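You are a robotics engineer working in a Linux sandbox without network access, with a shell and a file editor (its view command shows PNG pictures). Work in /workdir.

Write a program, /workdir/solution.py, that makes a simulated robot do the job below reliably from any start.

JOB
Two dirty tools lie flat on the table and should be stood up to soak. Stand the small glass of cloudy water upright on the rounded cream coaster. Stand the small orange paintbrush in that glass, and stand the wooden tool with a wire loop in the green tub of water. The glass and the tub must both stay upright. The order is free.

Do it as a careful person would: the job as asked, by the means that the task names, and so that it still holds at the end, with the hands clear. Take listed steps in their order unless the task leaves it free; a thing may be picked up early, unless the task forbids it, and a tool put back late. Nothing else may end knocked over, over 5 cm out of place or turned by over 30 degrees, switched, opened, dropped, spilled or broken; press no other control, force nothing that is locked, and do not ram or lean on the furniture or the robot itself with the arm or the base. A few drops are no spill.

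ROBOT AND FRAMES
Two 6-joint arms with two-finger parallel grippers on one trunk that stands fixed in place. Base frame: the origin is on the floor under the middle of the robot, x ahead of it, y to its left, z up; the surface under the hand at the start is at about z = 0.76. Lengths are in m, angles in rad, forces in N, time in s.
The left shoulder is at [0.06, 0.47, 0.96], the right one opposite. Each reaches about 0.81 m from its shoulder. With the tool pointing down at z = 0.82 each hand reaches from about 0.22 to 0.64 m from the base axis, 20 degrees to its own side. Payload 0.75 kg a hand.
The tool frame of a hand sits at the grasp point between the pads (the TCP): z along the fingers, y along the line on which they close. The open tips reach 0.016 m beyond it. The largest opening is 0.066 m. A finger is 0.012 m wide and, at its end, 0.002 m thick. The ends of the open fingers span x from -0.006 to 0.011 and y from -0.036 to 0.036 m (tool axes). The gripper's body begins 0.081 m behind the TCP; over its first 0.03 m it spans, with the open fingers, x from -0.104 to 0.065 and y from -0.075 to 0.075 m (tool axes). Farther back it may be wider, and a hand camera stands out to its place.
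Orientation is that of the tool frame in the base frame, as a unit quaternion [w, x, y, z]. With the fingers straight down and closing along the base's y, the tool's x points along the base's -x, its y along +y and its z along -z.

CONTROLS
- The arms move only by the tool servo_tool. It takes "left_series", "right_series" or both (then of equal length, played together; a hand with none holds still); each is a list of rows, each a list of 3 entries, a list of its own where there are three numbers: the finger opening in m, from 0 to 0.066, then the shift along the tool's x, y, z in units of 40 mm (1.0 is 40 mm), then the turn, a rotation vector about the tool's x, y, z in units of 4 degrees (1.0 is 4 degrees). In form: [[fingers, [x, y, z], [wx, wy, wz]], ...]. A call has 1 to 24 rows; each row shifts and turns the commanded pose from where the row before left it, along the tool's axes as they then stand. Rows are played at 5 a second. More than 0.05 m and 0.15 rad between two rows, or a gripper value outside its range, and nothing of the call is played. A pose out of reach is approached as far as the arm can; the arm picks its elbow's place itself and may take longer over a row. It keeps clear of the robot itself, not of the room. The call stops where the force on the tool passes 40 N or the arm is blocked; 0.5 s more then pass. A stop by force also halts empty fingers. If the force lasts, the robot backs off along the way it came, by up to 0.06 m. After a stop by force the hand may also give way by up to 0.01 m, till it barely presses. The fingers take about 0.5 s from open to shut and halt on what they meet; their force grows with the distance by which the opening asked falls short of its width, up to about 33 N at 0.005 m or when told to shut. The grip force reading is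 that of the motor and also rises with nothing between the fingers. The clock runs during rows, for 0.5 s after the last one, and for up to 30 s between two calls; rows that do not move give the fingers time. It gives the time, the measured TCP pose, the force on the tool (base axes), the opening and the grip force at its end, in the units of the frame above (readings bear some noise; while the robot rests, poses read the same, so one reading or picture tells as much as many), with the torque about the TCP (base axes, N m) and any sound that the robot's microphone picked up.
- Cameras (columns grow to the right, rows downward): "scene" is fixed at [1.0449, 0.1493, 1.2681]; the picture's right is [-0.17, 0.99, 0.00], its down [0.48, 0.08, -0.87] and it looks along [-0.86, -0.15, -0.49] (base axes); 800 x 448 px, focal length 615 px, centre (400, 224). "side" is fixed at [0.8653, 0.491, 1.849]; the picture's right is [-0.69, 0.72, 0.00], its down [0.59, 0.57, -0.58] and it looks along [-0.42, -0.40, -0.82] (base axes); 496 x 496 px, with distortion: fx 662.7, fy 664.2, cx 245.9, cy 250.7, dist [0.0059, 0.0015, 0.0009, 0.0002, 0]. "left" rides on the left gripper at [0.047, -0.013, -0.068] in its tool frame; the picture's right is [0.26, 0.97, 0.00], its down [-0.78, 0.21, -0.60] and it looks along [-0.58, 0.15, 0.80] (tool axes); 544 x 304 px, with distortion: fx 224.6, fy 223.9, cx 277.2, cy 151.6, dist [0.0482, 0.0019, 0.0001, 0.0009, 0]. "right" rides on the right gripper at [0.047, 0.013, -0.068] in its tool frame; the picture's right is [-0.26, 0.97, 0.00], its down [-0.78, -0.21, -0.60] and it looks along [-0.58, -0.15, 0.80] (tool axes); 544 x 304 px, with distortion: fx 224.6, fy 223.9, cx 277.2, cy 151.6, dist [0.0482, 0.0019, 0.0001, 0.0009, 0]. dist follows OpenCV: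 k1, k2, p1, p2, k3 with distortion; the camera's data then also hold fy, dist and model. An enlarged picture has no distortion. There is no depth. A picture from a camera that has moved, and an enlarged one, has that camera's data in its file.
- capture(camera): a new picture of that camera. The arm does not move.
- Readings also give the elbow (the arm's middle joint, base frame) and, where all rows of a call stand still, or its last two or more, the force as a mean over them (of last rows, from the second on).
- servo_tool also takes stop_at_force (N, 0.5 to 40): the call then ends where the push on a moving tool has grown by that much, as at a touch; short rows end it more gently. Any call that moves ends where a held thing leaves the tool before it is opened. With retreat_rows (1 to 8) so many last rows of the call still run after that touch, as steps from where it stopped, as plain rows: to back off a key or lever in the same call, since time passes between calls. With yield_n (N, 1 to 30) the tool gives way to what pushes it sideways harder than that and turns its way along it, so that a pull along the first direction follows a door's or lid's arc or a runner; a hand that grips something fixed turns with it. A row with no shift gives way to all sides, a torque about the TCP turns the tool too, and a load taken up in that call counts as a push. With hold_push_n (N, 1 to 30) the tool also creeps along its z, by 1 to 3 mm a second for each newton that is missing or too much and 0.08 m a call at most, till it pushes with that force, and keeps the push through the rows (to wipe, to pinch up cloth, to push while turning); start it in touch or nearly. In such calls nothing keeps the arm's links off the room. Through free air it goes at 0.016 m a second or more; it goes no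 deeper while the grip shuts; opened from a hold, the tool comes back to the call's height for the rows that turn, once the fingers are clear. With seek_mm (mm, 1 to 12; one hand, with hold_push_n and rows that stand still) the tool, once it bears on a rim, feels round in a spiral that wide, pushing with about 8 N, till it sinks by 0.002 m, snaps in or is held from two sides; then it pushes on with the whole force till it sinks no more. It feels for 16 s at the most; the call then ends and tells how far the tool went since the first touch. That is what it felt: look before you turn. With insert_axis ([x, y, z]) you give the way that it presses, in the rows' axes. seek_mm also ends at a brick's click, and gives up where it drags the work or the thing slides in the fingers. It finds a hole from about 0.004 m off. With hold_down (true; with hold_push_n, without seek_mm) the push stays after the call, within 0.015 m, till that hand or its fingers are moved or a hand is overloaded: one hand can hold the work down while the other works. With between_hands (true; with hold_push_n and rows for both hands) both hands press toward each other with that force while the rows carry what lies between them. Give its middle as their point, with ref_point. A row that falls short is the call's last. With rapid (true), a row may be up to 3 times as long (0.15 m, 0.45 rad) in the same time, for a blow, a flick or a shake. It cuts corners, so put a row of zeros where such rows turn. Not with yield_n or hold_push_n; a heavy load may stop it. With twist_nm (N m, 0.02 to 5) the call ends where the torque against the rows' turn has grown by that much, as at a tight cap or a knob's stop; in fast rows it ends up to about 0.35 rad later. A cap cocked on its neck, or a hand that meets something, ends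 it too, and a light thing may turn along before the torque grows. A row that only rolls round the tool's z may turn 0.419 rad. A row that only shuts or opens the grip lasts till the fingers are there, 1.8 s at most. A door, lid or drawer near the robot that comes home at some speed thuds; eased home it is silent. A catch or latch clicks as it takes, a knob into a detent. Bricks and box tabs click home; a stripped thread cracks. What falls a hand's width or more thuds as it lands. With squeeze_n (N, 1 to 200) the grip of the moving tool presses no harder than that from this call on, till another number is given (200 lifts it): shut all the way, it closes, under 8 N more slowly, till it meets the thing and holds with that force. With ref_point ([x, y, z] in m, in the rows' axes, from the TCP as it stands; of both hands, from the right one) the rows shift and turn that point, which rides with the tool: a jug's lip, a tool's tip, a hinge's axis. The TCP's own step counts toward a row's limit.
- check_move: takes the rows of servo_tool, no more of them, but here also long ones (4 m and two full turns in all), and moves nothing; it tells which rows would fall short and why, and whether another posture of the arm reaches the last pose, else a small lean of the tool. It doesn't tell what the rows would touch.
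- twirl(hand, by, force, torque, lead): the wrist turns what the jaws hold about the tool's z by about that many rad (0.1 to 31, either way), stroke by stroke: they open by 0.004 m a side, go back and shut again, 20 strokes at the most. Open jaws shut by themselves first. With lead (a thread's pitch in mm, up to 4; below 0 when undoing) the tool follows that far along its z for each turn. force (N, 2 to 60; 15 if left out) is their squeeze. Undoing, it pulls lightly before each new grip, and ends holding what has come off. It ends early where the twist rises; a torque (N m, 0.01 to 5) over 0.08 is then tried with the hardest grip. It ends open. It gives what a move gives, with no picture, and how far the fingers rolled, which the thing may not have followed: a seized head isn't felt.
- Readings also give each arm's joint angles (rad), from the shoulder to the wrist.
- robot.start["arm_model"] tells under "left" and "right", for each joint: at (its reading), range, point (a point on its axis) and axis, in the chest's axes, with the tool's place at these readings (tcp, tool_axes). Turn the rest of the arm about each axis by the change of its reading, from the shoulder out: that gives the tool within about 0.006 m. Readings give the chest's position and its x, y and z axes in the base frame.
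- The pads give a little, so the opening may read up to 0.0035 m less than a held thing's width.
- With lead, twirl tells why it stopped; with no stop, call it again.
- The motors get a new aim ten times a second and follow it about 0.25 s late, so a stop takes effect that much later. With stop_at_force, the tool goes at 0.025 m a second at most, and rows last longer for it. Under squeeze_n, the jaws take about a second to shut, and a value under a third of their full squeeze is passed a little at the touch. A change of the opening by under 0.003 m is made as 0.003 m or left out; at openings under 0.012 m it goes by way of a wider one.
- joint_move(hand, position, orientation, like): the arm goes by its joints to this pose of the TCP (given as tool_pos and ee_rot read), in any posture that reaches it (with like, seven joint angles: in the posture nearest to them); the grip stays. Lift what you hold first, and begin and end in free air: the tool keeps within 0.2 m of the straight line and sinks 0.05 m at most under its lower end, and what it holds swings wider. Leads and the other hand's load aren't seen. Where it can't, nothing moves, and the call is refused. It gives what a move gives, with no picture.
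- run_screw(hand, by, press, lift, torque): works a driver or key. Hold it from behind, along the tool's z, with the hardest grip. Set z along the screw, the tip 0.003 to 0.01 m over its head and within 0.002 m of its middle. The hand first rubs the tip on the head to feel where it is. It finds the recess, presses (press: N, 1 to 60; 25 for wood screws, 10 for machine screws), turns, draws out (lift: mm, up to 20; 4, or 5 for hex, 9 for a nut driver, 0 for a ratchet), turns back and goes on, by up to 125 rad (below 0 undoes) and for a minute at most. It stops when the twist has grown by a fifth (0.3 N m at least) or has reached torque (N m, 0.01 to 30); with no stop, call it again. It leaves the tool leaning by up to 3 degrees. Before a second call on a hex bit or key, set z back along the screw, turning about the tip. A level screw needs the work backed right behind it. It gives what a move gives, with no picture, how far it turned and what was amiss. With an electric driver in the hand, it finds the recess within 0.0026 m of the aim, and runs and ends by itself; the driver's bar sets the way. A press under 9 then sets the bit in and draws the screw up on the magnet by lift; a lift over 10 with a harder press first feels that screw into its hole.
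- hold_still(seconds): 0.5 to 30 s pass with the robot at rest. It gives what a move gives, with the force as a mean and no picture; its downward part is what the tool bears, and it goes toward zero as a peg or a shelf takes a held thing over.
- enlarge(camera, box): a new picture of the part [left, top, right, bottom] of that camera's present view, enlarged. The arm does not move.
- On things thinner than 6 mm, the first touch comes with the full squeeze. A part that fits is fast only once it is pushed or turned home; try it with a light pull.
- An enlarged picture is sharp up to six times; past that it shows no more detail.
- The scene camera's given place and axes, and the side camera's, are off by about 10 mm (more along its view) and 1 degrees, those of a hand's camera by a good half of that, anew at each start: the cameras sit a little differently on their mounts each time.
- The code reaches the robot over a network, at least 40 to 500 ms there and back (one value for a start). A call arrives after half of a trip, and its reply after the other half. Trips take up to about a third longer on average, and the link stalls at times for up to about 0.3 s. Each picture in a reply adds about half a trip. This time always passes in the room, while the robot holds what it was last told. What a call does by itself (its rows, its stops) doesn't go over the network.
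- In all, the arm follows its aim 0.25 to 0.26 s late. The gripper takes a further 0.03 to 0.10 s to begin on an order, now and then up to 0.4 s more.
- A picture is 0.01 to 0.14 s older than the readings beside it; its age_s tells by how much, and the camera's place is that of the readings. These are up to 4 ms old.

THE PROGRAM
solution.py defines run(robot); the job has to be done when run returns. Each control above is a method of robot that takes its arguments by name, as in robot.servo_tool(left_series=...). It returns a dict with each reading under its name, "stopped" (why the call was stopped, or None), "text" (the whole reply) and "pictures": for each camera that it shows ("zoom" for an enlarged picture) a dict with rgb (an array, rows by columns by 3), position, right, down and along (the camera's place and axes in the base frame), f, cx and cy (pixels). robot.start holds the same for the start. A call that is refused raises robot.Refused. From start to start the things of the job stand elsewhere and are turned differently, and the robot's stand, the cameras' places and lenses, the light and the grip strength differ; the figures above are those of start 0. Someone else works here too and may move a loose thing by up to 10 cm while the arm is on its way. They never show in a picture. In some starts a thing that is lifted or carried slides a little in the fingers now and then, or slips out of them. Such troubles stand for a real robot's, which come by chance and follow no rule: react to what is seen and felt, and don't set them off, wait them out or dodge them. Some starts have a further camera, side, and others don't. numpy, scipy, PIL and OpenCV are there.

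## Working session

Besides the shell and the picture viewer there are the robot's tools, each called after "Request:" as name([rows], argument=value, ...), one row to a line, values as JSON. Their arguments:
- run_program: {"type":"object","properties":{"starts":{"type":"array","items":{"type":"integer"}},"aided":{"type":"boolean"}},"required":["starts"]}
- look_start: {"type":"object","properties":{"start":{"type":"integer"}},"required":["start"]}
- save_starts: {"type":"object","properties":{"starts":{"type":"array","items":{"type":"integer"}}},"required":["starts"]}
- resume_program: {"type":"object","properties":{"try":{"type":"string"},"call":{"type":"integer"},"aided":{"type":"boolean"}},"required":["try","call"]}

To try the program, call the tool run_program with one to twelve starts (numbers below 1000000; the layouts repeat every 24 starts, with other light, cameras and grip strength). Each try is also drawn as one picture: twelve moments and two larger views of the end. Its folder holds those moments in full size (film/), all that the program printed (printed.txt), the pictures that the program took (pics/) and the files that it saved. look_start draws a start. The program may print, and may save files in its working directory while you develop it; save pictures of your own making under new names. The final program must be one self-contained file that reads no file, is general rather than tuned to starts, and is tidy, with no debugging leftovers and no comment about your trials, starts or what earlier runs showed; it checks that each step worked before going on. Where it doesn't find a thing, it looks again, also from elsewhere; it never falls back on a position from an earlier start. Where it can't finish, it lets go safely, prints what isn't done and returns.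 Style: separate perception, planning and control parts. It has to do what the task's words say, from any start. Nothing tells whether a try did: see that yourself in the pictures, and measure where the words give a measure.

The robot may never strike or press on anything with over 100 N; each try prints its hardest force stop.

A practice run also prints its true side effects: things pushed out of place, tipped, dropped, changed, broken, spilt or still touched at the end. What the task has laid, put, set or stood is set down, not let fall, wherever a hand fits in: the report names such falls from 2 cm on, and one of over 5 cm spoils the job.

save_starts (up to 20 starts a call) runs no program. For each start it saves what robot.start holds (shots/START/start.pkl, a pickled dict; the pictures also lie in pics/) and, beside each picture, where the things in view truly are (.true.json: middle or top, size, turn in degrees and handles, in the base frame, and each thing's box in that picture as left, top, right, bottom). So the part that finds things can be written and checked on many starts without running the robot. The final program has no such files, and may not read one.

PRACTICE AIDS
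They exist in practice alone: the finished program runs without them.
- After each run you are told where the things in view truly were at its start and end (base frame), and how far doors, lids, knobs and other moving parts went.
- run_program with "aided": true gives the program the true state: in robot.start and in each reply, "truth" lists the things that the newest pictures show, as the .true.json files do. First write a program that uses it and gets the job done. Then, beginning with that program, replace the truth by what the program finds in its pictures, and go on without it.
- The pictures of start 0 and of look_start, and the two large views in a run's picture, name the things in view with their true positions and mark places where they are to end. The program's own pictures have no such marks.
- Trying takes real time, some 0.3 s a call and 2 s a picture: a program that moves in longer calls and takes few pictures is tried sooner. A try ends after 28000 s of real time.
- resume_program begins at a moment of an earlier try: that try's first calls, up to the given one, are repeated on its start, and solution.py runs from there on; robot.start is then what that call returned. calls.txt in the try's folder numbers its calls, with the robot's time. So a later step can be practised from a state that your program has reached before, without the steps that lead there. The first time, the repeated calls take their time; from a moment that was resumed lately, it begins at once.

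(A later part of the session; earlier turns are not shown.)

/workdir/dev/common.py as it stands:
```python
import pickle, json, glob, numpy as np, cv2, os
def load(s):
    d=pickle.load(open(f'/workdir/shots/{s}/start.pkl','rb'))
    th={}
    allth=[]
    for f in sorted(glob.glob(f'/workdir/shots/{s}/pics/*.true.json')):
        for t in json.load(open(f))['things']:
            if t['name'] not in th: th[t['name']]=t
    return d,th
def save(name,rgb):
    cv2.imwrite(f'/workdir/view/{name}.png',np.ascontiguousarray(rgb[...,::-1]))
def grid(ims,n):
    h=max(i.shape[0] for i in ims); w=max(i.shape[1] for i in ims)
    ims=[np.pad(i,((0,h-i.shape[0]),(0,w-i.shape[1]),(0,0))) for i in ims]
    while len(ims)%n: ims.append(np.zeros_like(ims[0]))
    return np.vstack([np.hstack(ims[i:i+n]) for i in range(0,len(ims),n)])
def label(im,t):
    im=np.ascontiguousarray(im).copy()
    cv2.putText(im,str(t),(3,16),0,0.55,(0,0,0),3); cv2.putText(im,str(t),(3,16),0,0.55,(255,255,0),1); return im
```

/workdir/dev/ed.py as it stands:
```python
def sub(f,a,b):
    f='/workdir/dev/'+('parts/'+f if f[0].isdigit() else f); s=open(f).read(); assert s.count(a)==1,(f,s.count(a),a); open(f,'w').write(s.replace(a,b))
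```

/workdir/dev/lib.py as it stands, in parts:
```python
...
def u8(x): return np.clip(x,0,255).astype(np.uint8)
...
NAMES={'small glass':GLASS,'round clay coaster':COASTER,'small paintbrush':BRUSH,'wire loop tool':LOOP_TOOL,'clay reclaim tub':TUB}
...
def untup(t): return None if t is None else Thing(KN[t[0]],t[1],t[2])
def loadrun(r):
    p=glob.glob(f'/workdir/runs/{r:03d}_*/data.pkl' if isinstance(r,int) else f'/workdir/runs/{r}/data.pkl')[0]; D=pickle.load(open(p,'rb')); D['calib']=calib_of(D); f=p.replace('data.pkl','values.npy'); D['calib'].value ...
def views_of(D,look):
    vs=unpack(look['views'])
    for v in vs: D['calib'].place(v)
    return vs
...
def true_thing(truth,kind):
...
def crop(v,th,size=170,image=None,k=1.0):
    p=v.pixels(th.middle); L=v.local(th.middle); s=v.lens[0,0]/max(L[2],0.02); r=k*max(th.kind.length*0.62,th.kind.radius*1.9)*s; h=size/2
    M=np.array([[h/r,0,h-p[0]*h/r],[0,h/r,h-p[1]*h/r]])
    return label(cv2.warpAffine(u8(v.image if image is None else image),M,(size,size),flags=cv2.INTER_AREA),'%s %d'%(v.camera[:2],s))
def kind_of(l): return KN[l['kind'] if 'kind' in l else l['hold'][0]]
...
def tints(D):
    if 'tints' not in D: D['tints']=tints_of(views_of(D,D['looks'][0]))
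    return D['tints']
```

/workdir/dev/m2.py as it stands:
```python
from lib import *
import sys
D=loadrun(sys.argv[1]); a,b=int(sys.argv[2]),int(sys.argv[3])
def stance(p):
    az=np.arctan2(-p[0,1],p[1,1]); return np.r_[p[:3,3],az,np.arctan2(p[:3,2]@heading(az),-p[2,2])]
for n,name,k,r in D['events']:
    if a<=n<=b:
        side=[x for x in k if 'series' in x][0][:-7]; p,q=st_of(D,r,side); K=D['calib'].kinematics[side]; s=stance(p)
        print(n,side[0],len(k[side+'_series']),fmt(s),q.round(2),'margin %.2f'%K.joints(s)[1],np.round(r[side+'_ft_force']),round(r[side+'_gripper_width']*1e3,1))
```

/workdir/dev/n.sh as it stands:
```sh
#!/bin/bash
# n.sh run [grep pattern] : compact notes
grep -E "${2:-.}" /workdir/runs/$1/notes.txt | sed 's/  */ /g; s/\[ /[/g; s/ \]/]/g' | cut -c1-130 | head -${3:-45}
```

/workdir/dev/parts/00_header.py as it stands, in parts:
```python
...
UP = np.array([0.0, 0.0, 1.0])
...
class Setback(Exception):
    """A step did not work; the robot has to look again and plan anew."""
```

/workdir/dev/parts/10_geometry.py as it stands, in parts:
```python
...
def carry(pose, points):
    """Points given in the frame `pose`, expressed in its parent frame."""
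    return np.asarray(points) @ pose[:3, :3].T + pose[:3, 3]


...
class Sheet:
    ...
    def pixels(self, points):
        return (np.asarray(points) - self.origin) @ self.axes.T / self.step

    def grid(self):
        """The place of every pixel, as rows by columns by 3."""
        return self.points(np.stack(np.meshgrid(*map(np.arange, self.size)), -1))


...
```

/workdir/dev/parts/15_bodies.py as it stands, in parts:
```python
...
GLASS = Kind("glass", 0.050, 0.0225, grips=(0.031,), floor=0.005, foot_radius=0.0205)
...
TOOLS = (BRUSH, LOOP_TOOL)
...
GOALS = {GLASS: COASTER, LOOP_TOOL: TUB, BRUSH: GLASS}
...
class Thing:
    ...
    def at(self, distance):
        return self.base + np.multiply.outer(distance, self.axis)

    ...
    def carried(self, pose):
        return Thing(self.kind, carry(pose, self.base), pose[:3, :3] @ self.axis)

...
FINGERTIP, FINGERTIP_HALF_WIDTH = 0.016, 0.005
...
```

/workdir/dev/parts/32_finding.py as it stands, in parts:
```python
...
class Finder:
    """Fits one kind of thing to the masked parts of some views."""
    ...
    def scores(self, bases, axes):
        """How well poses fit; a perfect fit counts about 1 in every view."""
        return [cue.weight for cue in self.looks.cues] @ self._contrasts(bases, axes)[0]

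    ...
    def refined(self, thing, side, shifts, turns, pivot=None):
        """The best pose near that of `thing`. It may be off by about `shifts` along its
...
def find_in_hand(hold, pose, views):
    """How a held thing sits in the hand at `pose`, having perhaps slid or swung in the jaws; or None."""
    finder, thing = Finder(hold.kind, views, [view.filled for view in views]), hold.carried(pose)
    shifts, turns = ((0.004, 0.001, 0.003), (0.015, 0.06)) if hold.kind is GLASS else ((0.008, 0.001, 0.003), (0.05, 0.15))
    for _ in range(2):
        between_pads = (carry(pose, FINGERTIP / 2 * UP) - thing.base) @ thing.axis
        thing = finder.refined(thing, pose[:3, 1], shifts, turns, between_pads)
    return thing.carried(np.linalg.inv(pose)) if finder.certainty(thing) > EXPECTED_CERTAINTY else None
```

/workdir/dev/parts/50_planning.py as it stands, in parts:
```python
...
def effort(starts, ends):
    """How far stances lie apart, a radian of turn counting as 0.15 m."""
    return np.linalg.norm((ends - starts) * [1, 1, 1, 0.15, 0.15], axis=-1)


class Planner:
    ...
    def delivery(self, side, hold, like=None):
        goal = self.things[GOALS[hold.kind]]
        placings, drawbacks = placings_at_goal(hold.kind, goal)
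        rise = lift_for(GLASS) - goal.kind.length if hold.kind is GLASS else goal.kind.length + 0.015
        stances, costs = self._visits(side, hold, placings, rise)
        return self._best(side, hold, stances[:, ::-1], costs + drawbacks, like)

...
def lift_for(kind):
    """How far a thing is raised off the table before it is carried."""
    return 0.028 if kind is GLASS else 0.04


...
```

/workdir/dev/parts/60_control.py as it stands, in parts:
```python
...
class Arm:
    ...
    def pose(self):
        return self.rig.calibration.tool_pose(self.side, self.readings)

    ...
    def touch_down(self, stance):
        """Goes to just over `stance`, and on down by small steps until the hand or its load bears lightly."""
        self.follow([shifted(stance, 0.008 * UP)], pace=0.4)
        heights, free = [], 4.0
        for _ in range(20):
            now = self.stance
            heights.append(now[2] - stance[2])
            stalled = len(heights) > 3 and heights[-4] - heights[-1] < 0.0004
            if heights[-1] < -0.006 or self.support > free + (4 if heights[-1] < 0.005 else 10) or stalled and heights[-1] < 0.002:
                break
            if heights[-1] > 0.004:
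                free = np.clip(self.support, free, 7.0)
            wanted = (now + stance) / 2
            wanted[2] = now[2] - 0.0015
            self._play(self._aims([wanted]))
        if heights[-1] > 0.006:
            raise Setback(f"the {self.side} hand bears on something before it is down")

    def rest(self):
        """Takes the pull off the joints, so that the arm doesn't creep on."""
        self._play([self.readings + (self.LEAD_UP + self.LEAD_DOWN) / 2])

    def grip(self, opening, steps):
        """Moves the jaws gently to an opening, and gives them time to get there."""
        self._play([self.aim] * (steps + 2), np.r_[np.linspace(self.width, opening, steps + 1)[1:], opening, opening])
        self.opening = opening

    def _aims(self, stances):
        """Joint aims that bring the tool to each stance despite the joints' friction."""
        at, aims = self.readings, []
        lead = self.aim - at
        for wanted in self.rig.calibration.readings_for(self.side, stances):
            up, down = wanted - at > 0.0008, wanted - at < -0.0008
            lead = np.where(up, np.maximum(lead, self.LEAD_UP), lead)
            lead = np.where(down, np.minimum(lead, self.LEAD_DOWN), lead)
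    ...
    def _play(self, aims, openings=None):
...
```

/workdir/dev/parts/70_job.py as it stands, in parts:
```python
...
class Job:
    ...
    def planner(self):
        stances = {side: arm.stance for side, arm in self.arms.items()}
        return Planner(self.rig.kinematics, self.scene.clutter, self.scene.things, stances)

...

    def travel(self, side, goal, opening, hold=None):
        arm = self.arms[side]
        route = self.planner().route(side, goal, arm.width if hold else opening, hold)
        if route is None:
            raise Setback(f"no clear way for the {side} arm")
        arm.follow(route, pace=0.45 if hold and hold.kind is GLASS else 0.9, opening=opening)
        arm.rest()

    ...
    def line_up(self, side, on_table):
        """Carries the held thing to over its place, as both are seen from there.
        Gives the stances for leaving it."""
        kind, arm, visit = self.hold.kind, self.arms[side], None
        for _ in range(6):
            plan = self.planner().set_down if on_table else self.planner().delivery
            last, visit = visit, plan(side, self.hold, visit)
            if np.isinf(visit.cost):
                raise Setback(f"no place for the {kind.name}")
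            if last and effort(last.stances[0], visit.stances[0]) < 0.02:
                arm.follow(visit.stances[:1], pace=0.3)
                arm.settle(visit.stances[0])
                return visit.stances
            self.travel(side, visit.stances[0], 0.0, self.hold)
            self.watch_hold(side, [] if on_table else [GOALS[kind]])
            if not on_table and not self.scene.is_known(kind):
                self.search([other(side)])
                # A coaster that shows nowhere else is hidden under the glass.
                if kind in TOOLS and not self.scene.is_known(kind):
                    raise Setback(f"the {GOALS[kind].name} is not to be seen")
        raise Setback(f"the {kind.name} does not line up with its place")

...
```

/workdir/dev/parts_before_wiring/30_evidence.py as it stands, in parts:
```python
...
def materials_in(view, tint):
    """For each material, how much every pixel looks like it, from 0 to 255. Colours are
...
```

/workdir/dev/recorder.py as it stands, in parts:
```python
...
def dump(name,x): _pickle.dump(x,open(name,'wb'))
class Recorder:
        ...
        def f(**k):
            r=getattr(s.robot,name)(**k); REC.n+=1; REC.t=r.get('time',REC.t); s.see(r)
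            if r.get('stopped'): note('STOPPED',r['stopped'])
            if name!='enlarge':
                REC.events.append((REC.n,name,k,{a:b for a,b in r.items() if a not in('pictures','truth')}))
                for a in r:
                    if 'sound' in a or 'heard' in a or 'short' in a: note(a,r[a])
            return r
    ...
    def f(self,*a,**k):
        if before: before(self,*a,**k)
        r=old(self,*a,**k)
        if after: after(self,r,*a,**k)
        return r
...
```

```bash
cd /workdir/dev; export OMP_NUM_THREADS=1 OPENBLAS_NUM_THREADS=1; cat > h1.py <<'E'
from lib import *
import sys
D=loadrun(sys.argv[1]); T=tints(D); ims=[]
for i in map(int,sys.argv[2:]):
    l=D['looks'][i]; vs=views_of(D,l); kind=kind_of(l); pose=l['tool']; inv=np.linalg.inv(pose)
    tr=true_thing(l['truth'],kind); f=untup(l['found']); h=untup(l['hold'])
    for nm,x in(('prior',h),('found',f),('true',tr.carried(inv))): print(i,nm,(x.middle*1e3).round(1),x.axis.round(2))
    print([ (t['centre'],t['tilt'],t['yaw'],t['foot_top_z'],t['n']) for n,t in l['truth'].items() if NAMES.get(n) is kind])
    for v in vs:
        im=u8(v.image).copy()
        for x,c in((f.carried(pose),(0,255,0)),(tr,(255,0,255))):
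            for p in v.pixels(x.at(np.linspace(0,kind.length,5))): cv2.circle(im,tuple(int(a) for a in p),2,c,-1)
        ims.append(crop(v,tr,300,im,1.2))
save('h1',grid(ims,4))
E
python3 h1.py 016_start129 37 38 40
```

```text
37 prior [-28.2   0.   17.9] [ 0.99 -0.   -0.14]
37 found [-29.8   2.3  11.2] [ 0.99 -0.01 -0.14]
37 true [-36.3   1.9  14.7] [ 0.99 -0.02 -0.13]
[([0.491, -0.266, 0.805], 1, 60.0, [0.802, 0.808], 368)]
38 prior [-29.8   2.3  11.2] [ 0.99 -0.01 -0.14]
38 found [-30.7   2.    3.5] [ 0.97  0.07 -0.24]
38 true [-27.6  -4.9  15.9] [ 0.98 -0.01 -0.17]
[([0.264, 0.021, 0.871], 70, -30.0, [0.83, 0.913], 375)]
40 prior [-30.7   2.    3.5] [ 0.97  0.07 -0.24]
40 found [-38.7   0.7   5.4] [ 0.94  0.15 -0.32]
40 true [-25.   -4.2  12.4] [ 1.   -0.01 -0.1 ]
[([0.265, 0.027, 0.815], 65, -32.0, [0.775, 0.855], 386)]
```

View /workdir/view/h1.png

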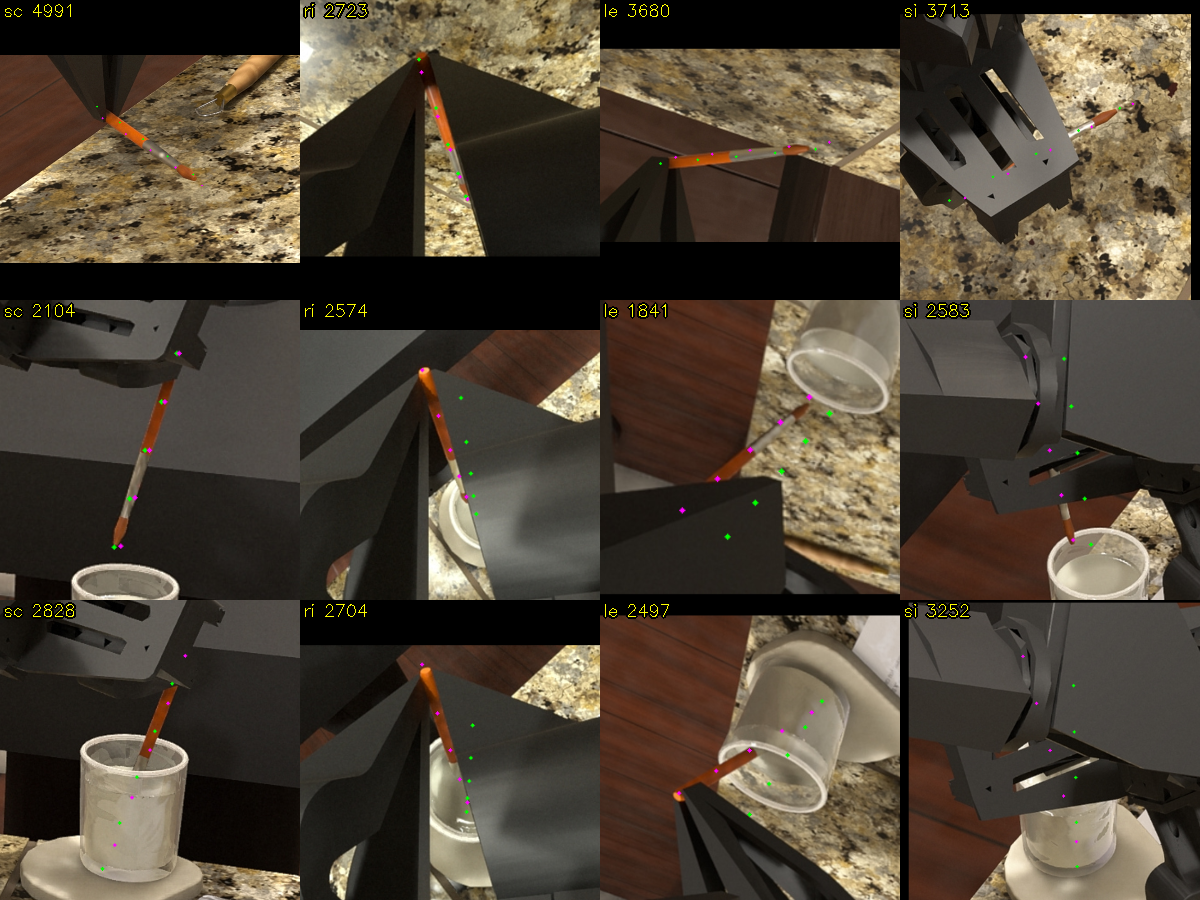

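```bash
cd /workdir/dev; export OMP_NUM_THREADS=1 OPENBLAS_NUM_THREADS=1; sed -n 1,140p parts/20_pictures.py | grep -v '^\s*$' | head -150; ls /workdir/runs/*/data.pkl | wc -l; grep -n "def tints" -A3 lib.py; du -sh /workdir/runs; df -h /workdir | tail -1
```

```text
# =============================================================================
# Perception: pictures, and calibration on the speckle of the table top
# =============================================================================
MIN_DETAIL = 250    # pixels per metre at which the speckle still shows
MIN_MATCHES = 10
def blur(image, sigma):
    return cv2.GaussianBlur(image, (0, 0), sigma)
def local_mean(image, weight, sigma):
    """A Gaussian mean of `image` that counts each pixel by `weight`."""
    if image.ndim == 3:
        return blur(image * weight[..., None], sigma) / (blur(weight, sigma)[..., None] + 1e-6)
    return blur(image * weight, sigma) / (blur(weight, sigma) + 1e-6)
def told_pose(data):
    """The pose of a camera as its picture's data give it."""
    axes = np.array([data["right"], data["down"], data["along"]]).T
    return rigid(Rotation.from_matrix(axes).as_matrix(), data["position"])
def zoom_boxes(lens, points, detail):
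    """Overlapping parts of a camera's view that, enlarged, show the points (given in
    its frame) with about `detail` pixels per metre; and how far off those points are."""
    size = np.array(lens["rgb"].shape[1::-1], float)
    points = points[points[:, 2] > 0.02]
    spots = lens["f"] * points[:, :2] / points[:, 2:] + [lens["cx"], lens["cy"]]
    shown = ((spots > 0) & (spots < size)).all(1)
    if shown.sum() < 3:
        return [], None
    depth = np.median(points[shown, 2])
    low, high = np.maximum(spots[shown].min(0) - 4, 0), np.minimum(spots[shown].max(0) + 4, size)
    tile = size / np.clip(detail * depth / lens["f"], 1, 6)
    counts = np.maximum(np.ceil((high - low) / tile - 0.25), 1).astype(int)
    tile = (high - low) / (counts - 0.15 * (counts - 1))
    corners = low + 0.85 * tile * lattice(range(counts[0]), range(counts[1]))
    return [[*corner.tolist(), *np.minimum(corner + tile, size).tolist()] for corner in corners
            if ((spots[shown] > corner) & (spots[shown] < corner + tile)).all(1).any()], depth
def lens_matrix(f, cx, cy):
    return np.array([[f, 0, cx - 0.5], [0, f, cy - 0.5], [0, 0, 1.0]])
def stitch(tiles):
    """Joins enlarged pictures taken from one place, evening out their exposure.
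    Gives the picture, the mask of its filled pixels and its lens."""
    f = max(tile["f"] for tile in tiles)
    corners = np.array([(np.array([(0, 0), tile["rgb"].shape[1::-1]]) - [tile["cx"], tile["cy"]]) * f / tile["f"]
                        for tile in tiles])
    low, high = corners.min((0, 1)), corners.max((0, 1))
    lens, size = lens_matrix(f, *-low), tuple(np.ceil(high - low).astype(int))
    image, filled = np.zeros(size[::-1] + (3,), np.float32), np.zeros(size[::-1], bool)
    for tile in tiles:
        warp = (lens @ np.linalg.inv(lens_matrix(tile["f"], tile["cx"], tile["cy"])))[:2]
        colours = np.ascontiguousarray(tile["rgb"][..., :3])
        inside = cv2.warpAffine((colours.max(2) > 0).astype(np.float32), warp, size) > 0.99
        colours = cv2.warpAffine(colours, warp, size).astype(np.float32)
        shared = inside & filled
        if shared.sum() > 100:
            colours *= (image[shared].mean() + 1) / (colours[shared].mean() + 1)
        image[inside & ~filled] = colours[inside & ~filled]
        filled |= inside
    return image, filled, lens
class View:
    """What one camera saw from one place."""
    def __init__(self, camera, tiles, depth, joints, openings):
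        self.camera = camera
        self.told = told_pose(tiles[-1])    # the camera's pose by the readings: x right, y down, z along
        self.pose = self.told               # its true pose, as far as known
        self.joints, self.openings = joints, openings
        self.image, self.filled, self.lens = stitch(tiles)
        self.clear = self.filled            # the pixels that the robot itself doesn't cover
        self.detail = self.lens[0, 0] / depth    # pixels per metre at what it was aimed at
        self.materials = None
    def local(self, points):
        return carry(np.linalg.inv(self.pose), points)
    def pixels(self, points):
        spots = self.local(points) @ self.lens.T
        return spots[..., :2] / np.maximum(spots[..., 2:], 1e-6)
    def mask_of(self, shapes):
        """The pixels covered by convex shapes, each given by its points."""
        mask = np.zeros(self.filled.shape, np.uint8)
        for points in shapes:
            points = points[self.local(points)[:, 2] > 0.01]
            if len(points) > 2:
                cv2.fillConvexPoly(mask, cv2.convexHull(np.round(self.pixels(points)).astype(np.int32)), 1)
        return mask > 0
    def flatten(self, sheet):
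        """The view as if painted on the sheet: its colours, and its pixels per
        metre there (zero where it shows nothing of the sheet)."""
        to_camera = np.c_[self.pose[:3, :3].T @ sheet.axes.T * sheet.step, self.local(sheet.origin)]
        warp = self.lens @ to_camera
        flags = cv2.INTER_LINEAR | cv2.WARP_INVERSE_MAP
        cols, rows = (np.arange(n, dtype=np.float32) for n in sheet.size)
        depth = to_camera[2, 0] * cols + to_camera[2, 1] * rows[:, None] + to_camera[2, 2]
        inside = cv2.warpPerspective(self.clear * np.uint8(255), warp, sheet.size, flags=flags) == 255
        inside &= depth > 0.02
        detail = np.sqrt(abs(np.linalg.det(warp)) / np.maximum(depth, 0.02) ** 3) / sheet.step
        excess = np.median(detail[inside]) * sheet.step if inside.any() else 0
        colours = blur(self.image, 0.4 * excess) if excess > 1.3 else self.image
        return cv2.warpPerspective(colours, warp, sheet.size, flags=flags), (detail * inside).astype(np.float32)
    def speckle(self, sheet):
        """The fine pattern of light and dark on the sheet, free of lighting and
        exposure, and where it is seen."""
        colours, detail = self.flatten(sheet)
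        seen = (detail > MIN_DETAIL).astype(np.float32)
        grey = local_mean(colours.mean(2), seen, max(0.0007 / sheet.step, 0.5))
        level = local_mean(grey, seen, 0.004 / sheet.step)
        return seen * np.clip((grey - level) / (level + 40), -0.35, 0.35), seen
def match_speckle(pattern, seen, reference, known, sheet, reach, most=40):
    """Where patches of `pattern` lie in `reference`, no farther off than `reach`.
    Gives the two sets of places, without those that break the common warp."""
    half, reach = int(round(0.012 / sheet.step)), int(np.ceil(reach / sheet.step))
    box = (2 * half + 1,) * 2
    usable = cv2.erode((seen > 0).astype(np.uint8), np.ones(box), borderValue=0) > 0
    usable &= (cv2.blur(np.abs(pattern), box) > 0.02) & (known > 0)
    stride = max(half * 2 // 3, int(np.sqrt(usable.sum() / most)))
    here, there = [], []
    for row, col in np.argwhere(usable[::stride, ::stride]) * stride:
        top, left = max(row - half - reach, 0), max(col - half - reach, 0)
        window = reference[top:row + half + reach + 1, left:col + half + reach + 1]
        patch = pattern[row - half:row + half + 1, col - half:col + half + 1]
        fit = cv2.matchTemplate(window, patch, cv2.TM_CCOEFF_NORMED)
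        _, peak, _, (c, r) = cv2.minMaxLoc(fit)
        if peak > 0.5 and 0 < r < fit.shape[0] - 1 and 0 < c < fit.shape[1] - 1:
39
97:def tints(D):
98-    if 'tints' not in D: D['tints']=tints_of(views_of(D,D['looks'][0]))
99-    return D['tints']
4.4G	/workdir/runs
/dev/vda        252G  6.0G   76G   8% /
```

```bash
cd /workdir/dev; sed -n 141,260p parts/20_pictures.py | grep -v '^\s*$'
```

```text
            here.append([col, row])
            there.append([left + half + c + summit(*fit[r, c - 1:c + 2]),
                          top + half + r + summit(*fit[r - 1:r + 2, c])])
    if len(here) < MIN_MATCHES:
        return None
    here, there = np.array(here, float), np.array(there, float)
    _, agree = cv2.findHomography(here, there, cv2.RANSAC, 1.5)
    if agree is None or agree.sum() < MIN_MATCHES:
        return None
    agree = agree.ravel() > 0
    return sheet.points(here[agree]), sheet.points(there[agree])
def summit(before, at, after):
    """How far from the middle one of three samples their parabola peaks."""
    return 0.5 * (after - before) / max(2 * at - before - after, 1e-6)
class Calibration:
    """What the readings miss: the zero of each joint, how each camera sits on its
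    mount, and the robot's height over the table."""
    JOINT_SPREAD = [0.006, 0.006, 0.008, 0.04, 0.04, 0.04]
    HAND_CAMERA_SPREAD = [0.005] * 3 + [0.006] * 3
    FIXED_CAMERA_SPREAD = [0.012] * 3 + [0.015] * 3
    def __init__(self, kinematics, cameras):
        self.kinematics = kinematics
        spreads = {("joints", side): self.JOINT_SPREAD for side in SIDES}
        for camera in cameras:
            spreads["mount", camera] = self.HAND_CAMERA_SPREAD if camera in SIDES else self.FIXED_CAMERA_SPREAD
        self.rows = {key: row for row, key in enumerate(spreads)}
        self.spread = np.r_[np.ravel(list(spreads.values())), 0.005]
        self.values = np.zeros_like(self.spread)
    def _part(self, kind, name):
        return self.values[:-1].reshape(-1, 6)[self.rows[kind, name]]
    def true_joints(self, side, readings):
        return readings + self._part("joints", side)
    def tool_pose(self, side, readings):
        pose = self.kinematics[side].pose(self.true_joints(side, readings))
        pose[2, 3] += self.values[-1]
        return pose
    def readings_for(self, side, stances):
        """What the joints read when the tool truly is at these stances."""
        joints, _ = self.kinematics[side].joints(np.asarray(stances) - [0, 0, self.values[-1], 0, 0])
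        return joints - self._part("joints", side)
    def camera_pose(self, camera, told, joints):
        """A camera's true pose, from its told pose and the readings of both arms."""
        pose = told @ nudged(np.eye(4), self._part("mount", camera))
        if camera in SIDES:
            told_tool = self.kinematics[camera].pose(joints[camera])
            pose = self.tool_pose(camera, joints[camera]) @ np.linalg.inv(told_tool) @ pose
        return pose
    def arm_shapes(self, side, readings, opening):
        """An arm as convex shapes, each given by its points."""
        kinematics, pose = self.kinematics[side], self.tool_pose(side, readings)
        elbow, wrist, _ = kinematics.chain(self.true_joints(side, readings))
        links = [Thing.between(*ends, LINK_RADIUS).surface() for ends in ((kinematics.shoulder, elbow), (elbow, wrist))]
        return links + [carry(pose, part) for part in finger_points(opening, 0.01) + body_points(0.02)]
    def place(self, view):
        """Gives a view its true pose and marks where the arms block it."""
        view.pose = self.camera_pose(view.camera, view.told, view.joints)
        shapes = []
        for side in SIDES:
            arm = self.arm_shapes(side, view.joints[side], view.openings[side])
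            shapes += arm[2:6] if side == view.camera else arm
        view.clear = view.filled & ~view.mask_of(padded(points, 0.003) for points in shapes)
    def fit(self, views):
        """Adjusts everything until the views agree on the table's speckle. Gives the
        camera of each view that then does."""
        for step, reach, doubts in ((0.002, 0.06, (0.1, 0.02, 0.006, 0.003)), (0.001, 0.006, (0.003, 0.001, 0.001))):
            links = self._link(views, Sheet.level(AREA_LOW, AREA_HIGH, TABLE_Z, step), reach)
            if not links:
                return []
            seer, other, ray, other_ray = (np.concatenate(part) for part in zip(*links))
            def ray_errors(values):
                self.values = values
                poses = np.array([self.camera_pose(view.camera, view.told, view.joints) for view in views])
                sight = np.einsum("nij,nj->ni", poses[other, :3, :3], other_ray)
                eye = poses[other, :3, 3]
                spots = eye + sight * (TABLE_Z - eye[:, 2:]) / np.minimum(sight[:, 2:], -1e-6)
                again = np.einsum("nji,nj->ni", poses[seer, :3, :3], spots - poses[seer, :3, 3])
                return unit(again) - ray
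            def misfit(values, weights):
                return np.r_[(weights * ray_errors(values)).ravel(), values / self.spread]
            for doubt in doubts:
                errors = np.linalg.norm(ray_errors(self.values), axis=1, keepdims=True)
                weights = 1 / (0.004 * np.hypot(1, errors / doubt))
                self.values = least_squares(misfit, self.values, x_scale=self.spread, max_nfev=3, args=[weights]).x
            errors = np.linalg.norm(ray_errors(self.values.copy()), axis=1)
            for view in views:
                self.place(view)
        return [views[index].camera for index in np.unique(seer) if np.median(errors[seer == index]) < 0.002]
    @staticmethod
    def _link(views, sheet, reach):
        """Pairs of rays with which two views see the same spot of the table."""
        speckles = [view.speckle(sheet) for view in views]
        links = []
        for i in range(len(views)):
            for j in range(i):
                spots = match_speckle(*speckles[i], *speckles[j], sheet, reach)
                if spots:
                    first, second = np.full(len(spots[0]), i), np.full(len(spots[0]), j)
                    rays = unit(views[i].local(spots[0])), unit(views[j].local(spots[1]))
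                    links += [(first, second, *rays), (second, first, *rays[::-1])]
        return links
```

```bash
cd /workdir/dev; export OMP_NUM_THREADS=1 OPENBLAS_NUM_THREADS=1; cat > h2.py <<'E'
from lib import *
import sys
def variant(shifts,turns,rounds=2):
    def f(hold,pose,views):
        finder, thing = Finder(hold.kind, views, [view.filled for view in views]), hold.carried(pose)
        for _ in range(rounds):
            bp = (carry(pose, FINGERTIP / 2 * UP) - thing.base) @ thing.axis
            thing = finder.refined(thing, pose[:3, 1], shifts, turns, bp)
        return thing,finder.scores(thing.base[None],thing.axis[None])[0]
    return f
def multi(hold,pose,views):
    finder, start = Finder(hold.kind, views, [view.filled for view in views]), hold.carried(pose); out=[]
    for shifts,turns,pen in (((0.008,0.001,0.003),(0.05,0.15),0),((0.004,0.004,0.004),(0.02,0.03),0.05)):
        thing=start
        for _ in range(2):
            bp = (carry(pose, FINGERTIP / 2 * UP) - thing.base) @ thing.axis
            thing = finder.refined(thing, pose[:3, 1], shifts, turns, bp)
        out.append((finder.scores(thing.base[None],thing.axis[None])[0]-pen,thing))
    s,t=max(out,key=lambda o:o[0]); return t,s
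V=[variant((0.008,0.001,0.003),(0.05,0.15)),variant((0.008,0.0025,0.003),(0.05,0.15)),variant((0.006,0.003,0.004),(0.03,0.1)),multi]
rows=[]
for p in sorted(glob.glob('/workdir/runs/01[3-6]_*/data.pkl'))[int(sys.argv[1])::2]:
    D=loadrun(p.split('/')[-2]); L=D['looks']
    for i,l in enumerate(L[:-1]):
        if l['what']=='hand' and kind_of(l) in TOOLS and L[i+1]['n']==l['n'] and L[i+1]['found'] and kind_of(L[i+1]) is GOALS[kind_of(l)]:
            kind=kind_of(l); vs=views_of(D,l); T=tints(D)
            for v in vs: v.materials=materials_in(v,T[v.camera])
            tr=true_thing(l['truth'],kind); g=untup(L[i+1]['found']); off=g.base-true_thing(l['truth'],g.kind).base; off[2]=0
            inside=tr.base[2]<g.base[2]+g.kind.length
            r=[]
            for f in V:
                t,s=f(untup(l['hold']),l['tool'],vs); e=t.at(np.array([0,0.5*kind.length]))-tr.at(np.array([0,0.5*kind.length]))-off
                al=e@tr.axis; r.append([np.linalg.norm(e-al[:,None]*tr.axis,axis=1).max()*1e3,al[0]*1e3,s])
            rows.append((D['name'],i,kind.name[:5],inside,np.array(r)))
pickle.dump(rows,open(f'h2_{sys.argv[1]}.pkl','wb'))
E
cat > h3.py <<'E'
import pickle,numpy as np
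rows=sum((pickle.load(open(f'h2_{i}.pkl','rb')) for i in (0,1)),[])
for k in('paint','wire '):
  for ins in(0,1):
    R=np.array([r[4] for r in rows if r[2]==k and r[3]==ins]); print(k,ins,len(R),'med',np.median(R[...,0],0).round(1),'p90',np.percentile(R[...,0],90,0).round(1),'max',R[...,0].max(0).round(1),'along',np.abs(R[...,1]).max(0).round(1))
for r in rows:
    if r[4][:,0].max()>8 and not r[3]: print(r[:4],r[4][:,0].round(1),r[4][:,2].round(2))
E
time (python3 h2.py 0 & python3 h2.py 1; wait); python3 h3.py
```

```text
paint 0 24 med [1.3 1.3 1.4 1.2] p90 [2.2 2.  2.1 2.2] max [14.9  2.2  2.3  2.2] along [5.5 5.8 5.8 5.5]
paint 1 22 med [3.4 3.4 2.9 3.4] p90 [7.3 7.2 7.2 7.4] max [8.3 8.  8.3 8. ] along [10.5  6.4  5.7 10.3]
wire  0 28 med [2.8 2.7 2.8 2.8] p90 [3.9 3.8 4.1 3.9] max [4.8 4.6 4.8 5.3] along [3.2 3.1 3.4 3.2]
wire  1 24 med [3.9 3.7 3.5 3.9] p90 [6.5 5.9 5.7 6.5] max [7.6 7.6 9.  7.6] along [11.2 11.1 11.1 11.2]
('016_start129', 38, 'paint', np.False_) [14.9  1.9  2.1  2.2] [0.56 1.97 1.97 1.94]
real	0m37.185s
user	1m10.340s
sys	0m1.136s
```

```bash
cd /workdir/dev; ./n.sh 016_start128 'MOVE|gripped|hand glass' 6; python3 m2.py 016_start128 110 124; cat > /workdir/solution.py <<'E'
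import numpy as np
def run(robot):
    side='right' if robot.start['right_gripper_width']<0.06 else 'left'
    def go(rows):
        r=robot.servo_tool(**{side+'_series':[[w,[x/40,0,z/40],[0,0,0]] for w,x,z in rows]}); return r
    def tell(what):
        r=robot.capture(camera='scene')
        print(what,[(t['centre'],t['tilt'],t['foot_top_z'],t.get('fill')) for t in r['truth'] if t['name']=='small glass'])
    for h in (45,60):
        go([(0,0,-h/5)]*5+[(0,0,0)]*2); go([(0,-10,0)]*3+[(0,0,0)]); tell('up %d'%h)
        r=go([(0,10,0)]*3+[(0.066,10,0)]*2+[(0.066,0,0)]*3); tell('dropped %s'%r['stopped'])
        go([(0.066,-5,0)]*2+[(0.066,0,h/5)]*5+[(0.066,0,0)]*2); r=go([(w,0,0) for w in (0.055,0.045,0.035,0,0,0)]); tell('regrip %s'%r[side+'_gripper_width'])
    go([(0.066,0,0)]*3+[(0.066,0,-20)]*4)
E
```

```text
[98 106s] MOVE glass right cost 0.85 (0.538 -0.144 0.796 60 25) grip 0.036
[112 136s] gripped w 41.90 fz 3.50
[118 140s] L7 hand glass nv 4 cert 1.98 shift [0.8 0.4 -2.1] 0.79 err [4.2 -1.8 1.] 0.50
[125 150s] L8 hand glass nv 4 cert 1.79 shift [0.9 -0. -1.1] 1.08 err [4.1 -2.8 1.9] 2.44
[156 172s] MOVE paint right cost 1.88 (0.459 -0.045 0.776 72 0) grip 0.072
[174 199s] gripped w 4.10 fz 11.40
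111 r 8 (0.54 -0.14 0.795   59  25) [ 0.53  0.76  1.37  0.35  0.66 -0.71] margin 0.45 [-14.  -9.   4.] 66.0
112 r 8 (0.54 -0.14 0.796   60  25) [ 0.53  0.76  1.37  0.35  0.65 -0.72] margin 0.45 [-9. -6.  4.] 41.9
113 r 8 (0.54 -0.15 0.814   60  24) [ 0.53  0.72  1.36  0.32  0.72 -0.69] margin 0.50 [  1.   0. -10.] 41.9
114 r 2 (0.54 -0.14 0.824   60  25) [ 0.53  0.71  1.36  0.32  0.72 -0.69] margin 0.51 [13.  9. -8.] 41.9
119 r 17 (0.51 -0.01 0.819   60  24) [ 0.76  0.95  0.91  0.15  0.88 -0.32] margin 0.27 [-20. -20.   1.] 41.9
120 r 17 (0.40 0.06 0.808   60  23) [ 1.    0.9   1.03  0.01  0.8  -0.02] margin 0.31 [16. 23. -7.] 41.9
121 r 1 (0.40 0.06 0.809   60  23) [ 1.    0.9   1.03  0.    0.81 -0.01] margin 0.31 [ -6. -11.   1.] 41.9
```

Request:
resume_program(try="016_start129", call=117, aided=true)

```text
start 129: the program ran to its end; ended at 166 s after 17 calls; force stops 0; side effects: slip cup tipped; spilled 36 ml or g; something was spilt; picture: runs/017_start129/film.png
truly, at the start (base frame, m): small glass middle [0.548, -0.192, 0.785], turned -98.0 degrees; round clay coaster middle [0.328, -0.02, 0.764], turned -117.0 degrees; small paintbrush middle [0.498, -0.269, 0.762], turned 59.0 degrees; wire loop tool middle [0.316, -0.309, 0.766], turned 5.0 degrees; clay reclaim tub middle [0.556, 0.056, 0.793], turned -19.0 degrees; clear plastic film middle [0.388, 0.101, 0.773], its own corners [[0.304, 0.171, 0.76], [0.291, 0.051, 0.76], [0.472, 0.031, 0.76], [0.486, 0.148, 0.76]], 99% lying open; clear parts tray middle [0.386, 0.095, 0.769], turned -90.0 degrees; instruction leaflet middle [0.377, 0.089, 0.76], its own corners [[0.288, 0.147, 0.76], [0.308, 0.009, 0.76], [0.466, 0.032, 0.76], [0.446, 0.17, 0.76]], 100% lying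 open; lid middle [0.672, 0.109, 0.88], turned -96.0 degrees; used paper towel middle [0.344, 0.297, 0.765], its own corners [[0.296, 0.328, 0.763], [0.341, 0.24, 0.765], [0.392, 0.266, 0.763], [0.347, 0.354, 0.764]], 100% lying open; used paper towel middle [0.334, 0.321, 0.77], its own corners [[0.289, 0.383, 0.769], [0.352, 0.245, 0.768], [0.379, 0.259, 0.771], [0.316, 0.397, 0.771]], 90% lying open; vitamin bottle middle [0.672, 0.109, 0.823], turned -96.0 degrees; clay mould tube middle [0.521, 0.295, 0.784], turned -90.0 degrees; wheel speed dial middle [0.412, 0.381, 0.799], turned to 0.0 degrees (shut 0.0, open 180.0); vase shaping guide middle [0.366, 0.367, 0.767], turned -90.0 degrees; cardboard box middle [0.426, 0.386, 0.801], turned -71.0 degrees
truly, at the end (base frame, m): small glass middle [0.495, -0.229, 0.781], turned -63.0 degrees; round clay coaster middle [0.328, -0.02, 0.764], turned -117.0 degrees; small paintbrush middle [0.498, -0.269, 0.762], turned 58.0 degrees; wire loop tool middle [0.316, -0.309, 0.766], turned 5.0 degrees; clay reclaim tub middle [0.556, 0.056, 0.793], turned -19.0 degrees; wheel head middle [0.408, 0.446, 0.841], turned -90.0 degrees; splash pan middle [0.408, 0.446, 0.827], turned -79.0 degrees; wheel speed dial middle [0.412, 0.381, 0.799], turned to 0.0 degrees (shut 0.0, open 180.0); mini pottery wheel middle [0.408, 0.446, 0.796], turned -79.0 degrees; cardboard box middle [0.426, 0.386, 0.801], turned -71.0 degrees; vase shaping guide middle [0.366, 0.367, 0.767], turned -90.0 degrees; bowl shaping guide middle [0.381, 0.382, 0.767], turned -90.0 degrees; used paper towel middle [0.334, 0.321, 0.77], its own corners [[0.289, 0.383, 0.769], [0.352, 0.245, 0.768], [0.379, 0.259, 0.771], [0.316, 0.397, 0.771]],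 90% lying open; clay comb middle [0.34, 0.444, 0.764], turned -90.0 degrees; smeared foil scrap middle [0.291, 0.429, 0.764], its own corners [[0.269, 0.457, 0.763], [0.275, 0.397, 0.763], [0.313, 0.401, 0.763], [0.307, 0.461, 0.763]], 100% lying open; used paper towel middle [0.344, 0.297, 0.765], its own corners [[0.296, 0.328, 0.763], [0.341, 0.24, 0.765], [0.392, 0.266, 0.763], [0.347, 0.354, 0.764]], 100% lying open
truly, parts that move: wheel speed dial turns from 0 (shut) to 180 (open) degrees: 0 at the start, 0 to 0 on the way, 0 at the end
up 45 [([0.549, -0.162, 0.836], 11, [0.806, 0.865], None)]
dropped None [([0.536, -0.201, 0.785], 0, [0.76, 0.81], None)]
regrip 0.0432 [([0.545, -0.203, 0.785], 0, [0.76, 0.81], None)]
up 60 [([0.541, -0.18, 0.846], 0, [0.821, 0.871], None)]
dropped None [([0.493, -0.225, 0.781], 88, [0.749, 0.814], None)]
regrip 0.0 [([0.493, -0.225, 0.781], 88, [0.749, 0.814], None)]
```

```bash
cd /workdir/dev; cat > /tmp/e.py <<'E'
from ed import sub
sub('32_finding.py','''    shifts, turns = ((0.004, 0.001, 0.003), (0.015, 0.06)) if hold.kind is GLASS else ((0.008, 0.001, 0.003), (0.05, 0.15))
''','''    shifts = (0.005, 0.002, 0.003) if hold.kind is GLASS else (0.008, 0.0025, 0.003)
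    turns = (0.015, 0.08) if hold.kind is GLASS else (0.05, 0.15)
''')
sub('60_control.py','''            raise Setback(f"the {self.side} hand bears on something before it is down")

    def rest(self):
        """Takes the pull off the joints, so that the arm doesn't creep on."""
        self._play([self.readings + (self.LEAD_UP + self.LEAD_DOWN) / 2])

    def grip(self, opening, steps):
        """Moves the jaws gently to an opening, and gives them time to get there."""
        self._play([self.aim] * (steps + 2), np.r_[np.linspace(self.width, opening, steps + 1)[1:], opening, opening])
        self.opening = opening
''','''            raise Setback(f"the {self.side} hand bears on something before it is down")
        self.rest(share=0.5)

    def rest(self, share=1.0):
        """Takes the pull, or a share of it, off the joints, so that the arm doesn't creep or press on."""
        slack = self.readings + (self.LEAD_UP + self.LEAD_DOWN) / 2
        self._play([self.aim + share * (slack - self.aim)])

    def grip(self, opening, steps):
        """Moves the jaws gently to an opening, and gives them time to get there. If a
        fingertip catches on the table, the arm gives way and the jaws go on from there."""
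        self.opening = opening
        for _ in range(3):
            openings = np.r_[np.linspace(self.width, opening, steps + 1)[1:], opening, opening]
            with suppress(Setback):
                return self._play([self.aim] * len(openings), openings)
        raise Setback(f"the {self.side} jaws are stuck")
''')
sub('70_job.py','''    def travel(self, side, goal, opening, hold=None):
        arm = self.arms[side]
        route = self.planner().route(side, goal, arm.width if hold else opening, hold)
        if route is None:
            raise Setback(f"no clear way for the {side} arm")
''','''    def travel(self, side, goal, opening, hold=None, short=0.0):
        """Goes by a clear route to a stance, or until it is `short` of it."""
        arm = self.arms[side]
        route = self.planner().route(side, goal, arm.width if hold else opening, hold)
        if route is None:
            raise Setback(f"no clear way for the {side} arm")
        route = route[:1 + np.argmax(np.linalg.norm(route[:, :3] - goal[:3], axis=1) <= short)]
''')
sub('70_job.py','''        kind, arm, visit = self.hold.kind, self.arms[side], None
        for _ in range(6):
''','''        kind, arm, visit, arrived = self.hold.kind, self.arms[side], None, False
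        for _ in range(7):
''')
sub('70_job.py','''            if last and effort(last.stances[0], visit.stances[0]) < 0.02:''','''            if arrived and effort(last.stances[0], visit.stances[0]) < 0.02:''')
sub('70_job.py','''            self.travel(side, visit.stances[0], 0.0, self.hold)
''','''            # The glass stops short for a look: had it slid down in the jaws, it would sweep the coaster away.
            arrived = bool(last) or kind is not GLASS or on_table
            self.travel(side, visit.stances[0], 0.0, self.hold, short=0.0 if arrived else 0.1)
''')
sub('50_planning.py','''rise = lift_for(GLASS) - goal.kind.length if hold.kind is GLASS else goal.kind.length + 0.015''','''rise = lift_for(GLASS) if hold.kind is GLASS else goal.kind.length + 0.015''')
sub('50_planning.py','''    return 0.028 if kind is GLASS else 0.04''','''    return 0.03 if kind is GLASS else 0.04''')
E
python3 /tmp/e.py; grep -n "unwound" -A8 parts/10_geometry.py | head -30; ./build.sh recorder.py
```

```text
152:    def unwound(self, stances):
153-        """Stances with their azimuth within half a turn of the arm's own direction,
154-        so that going evenly from one to another never overwinds the wrist."""
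155-        stances = np.array(stances, float)
156-        bearing = self.bearing(stances)
157-        stances[..., 3] = bearing + wrap(stances[..., 3] - bearing)
158-        return stances
unused: ['_time']Traceback (most recent call last):
  File "/tmp/e.py", line 1, in <module>
    from ed import sub
ModuleNotFoundError: No module named 'ed'
```

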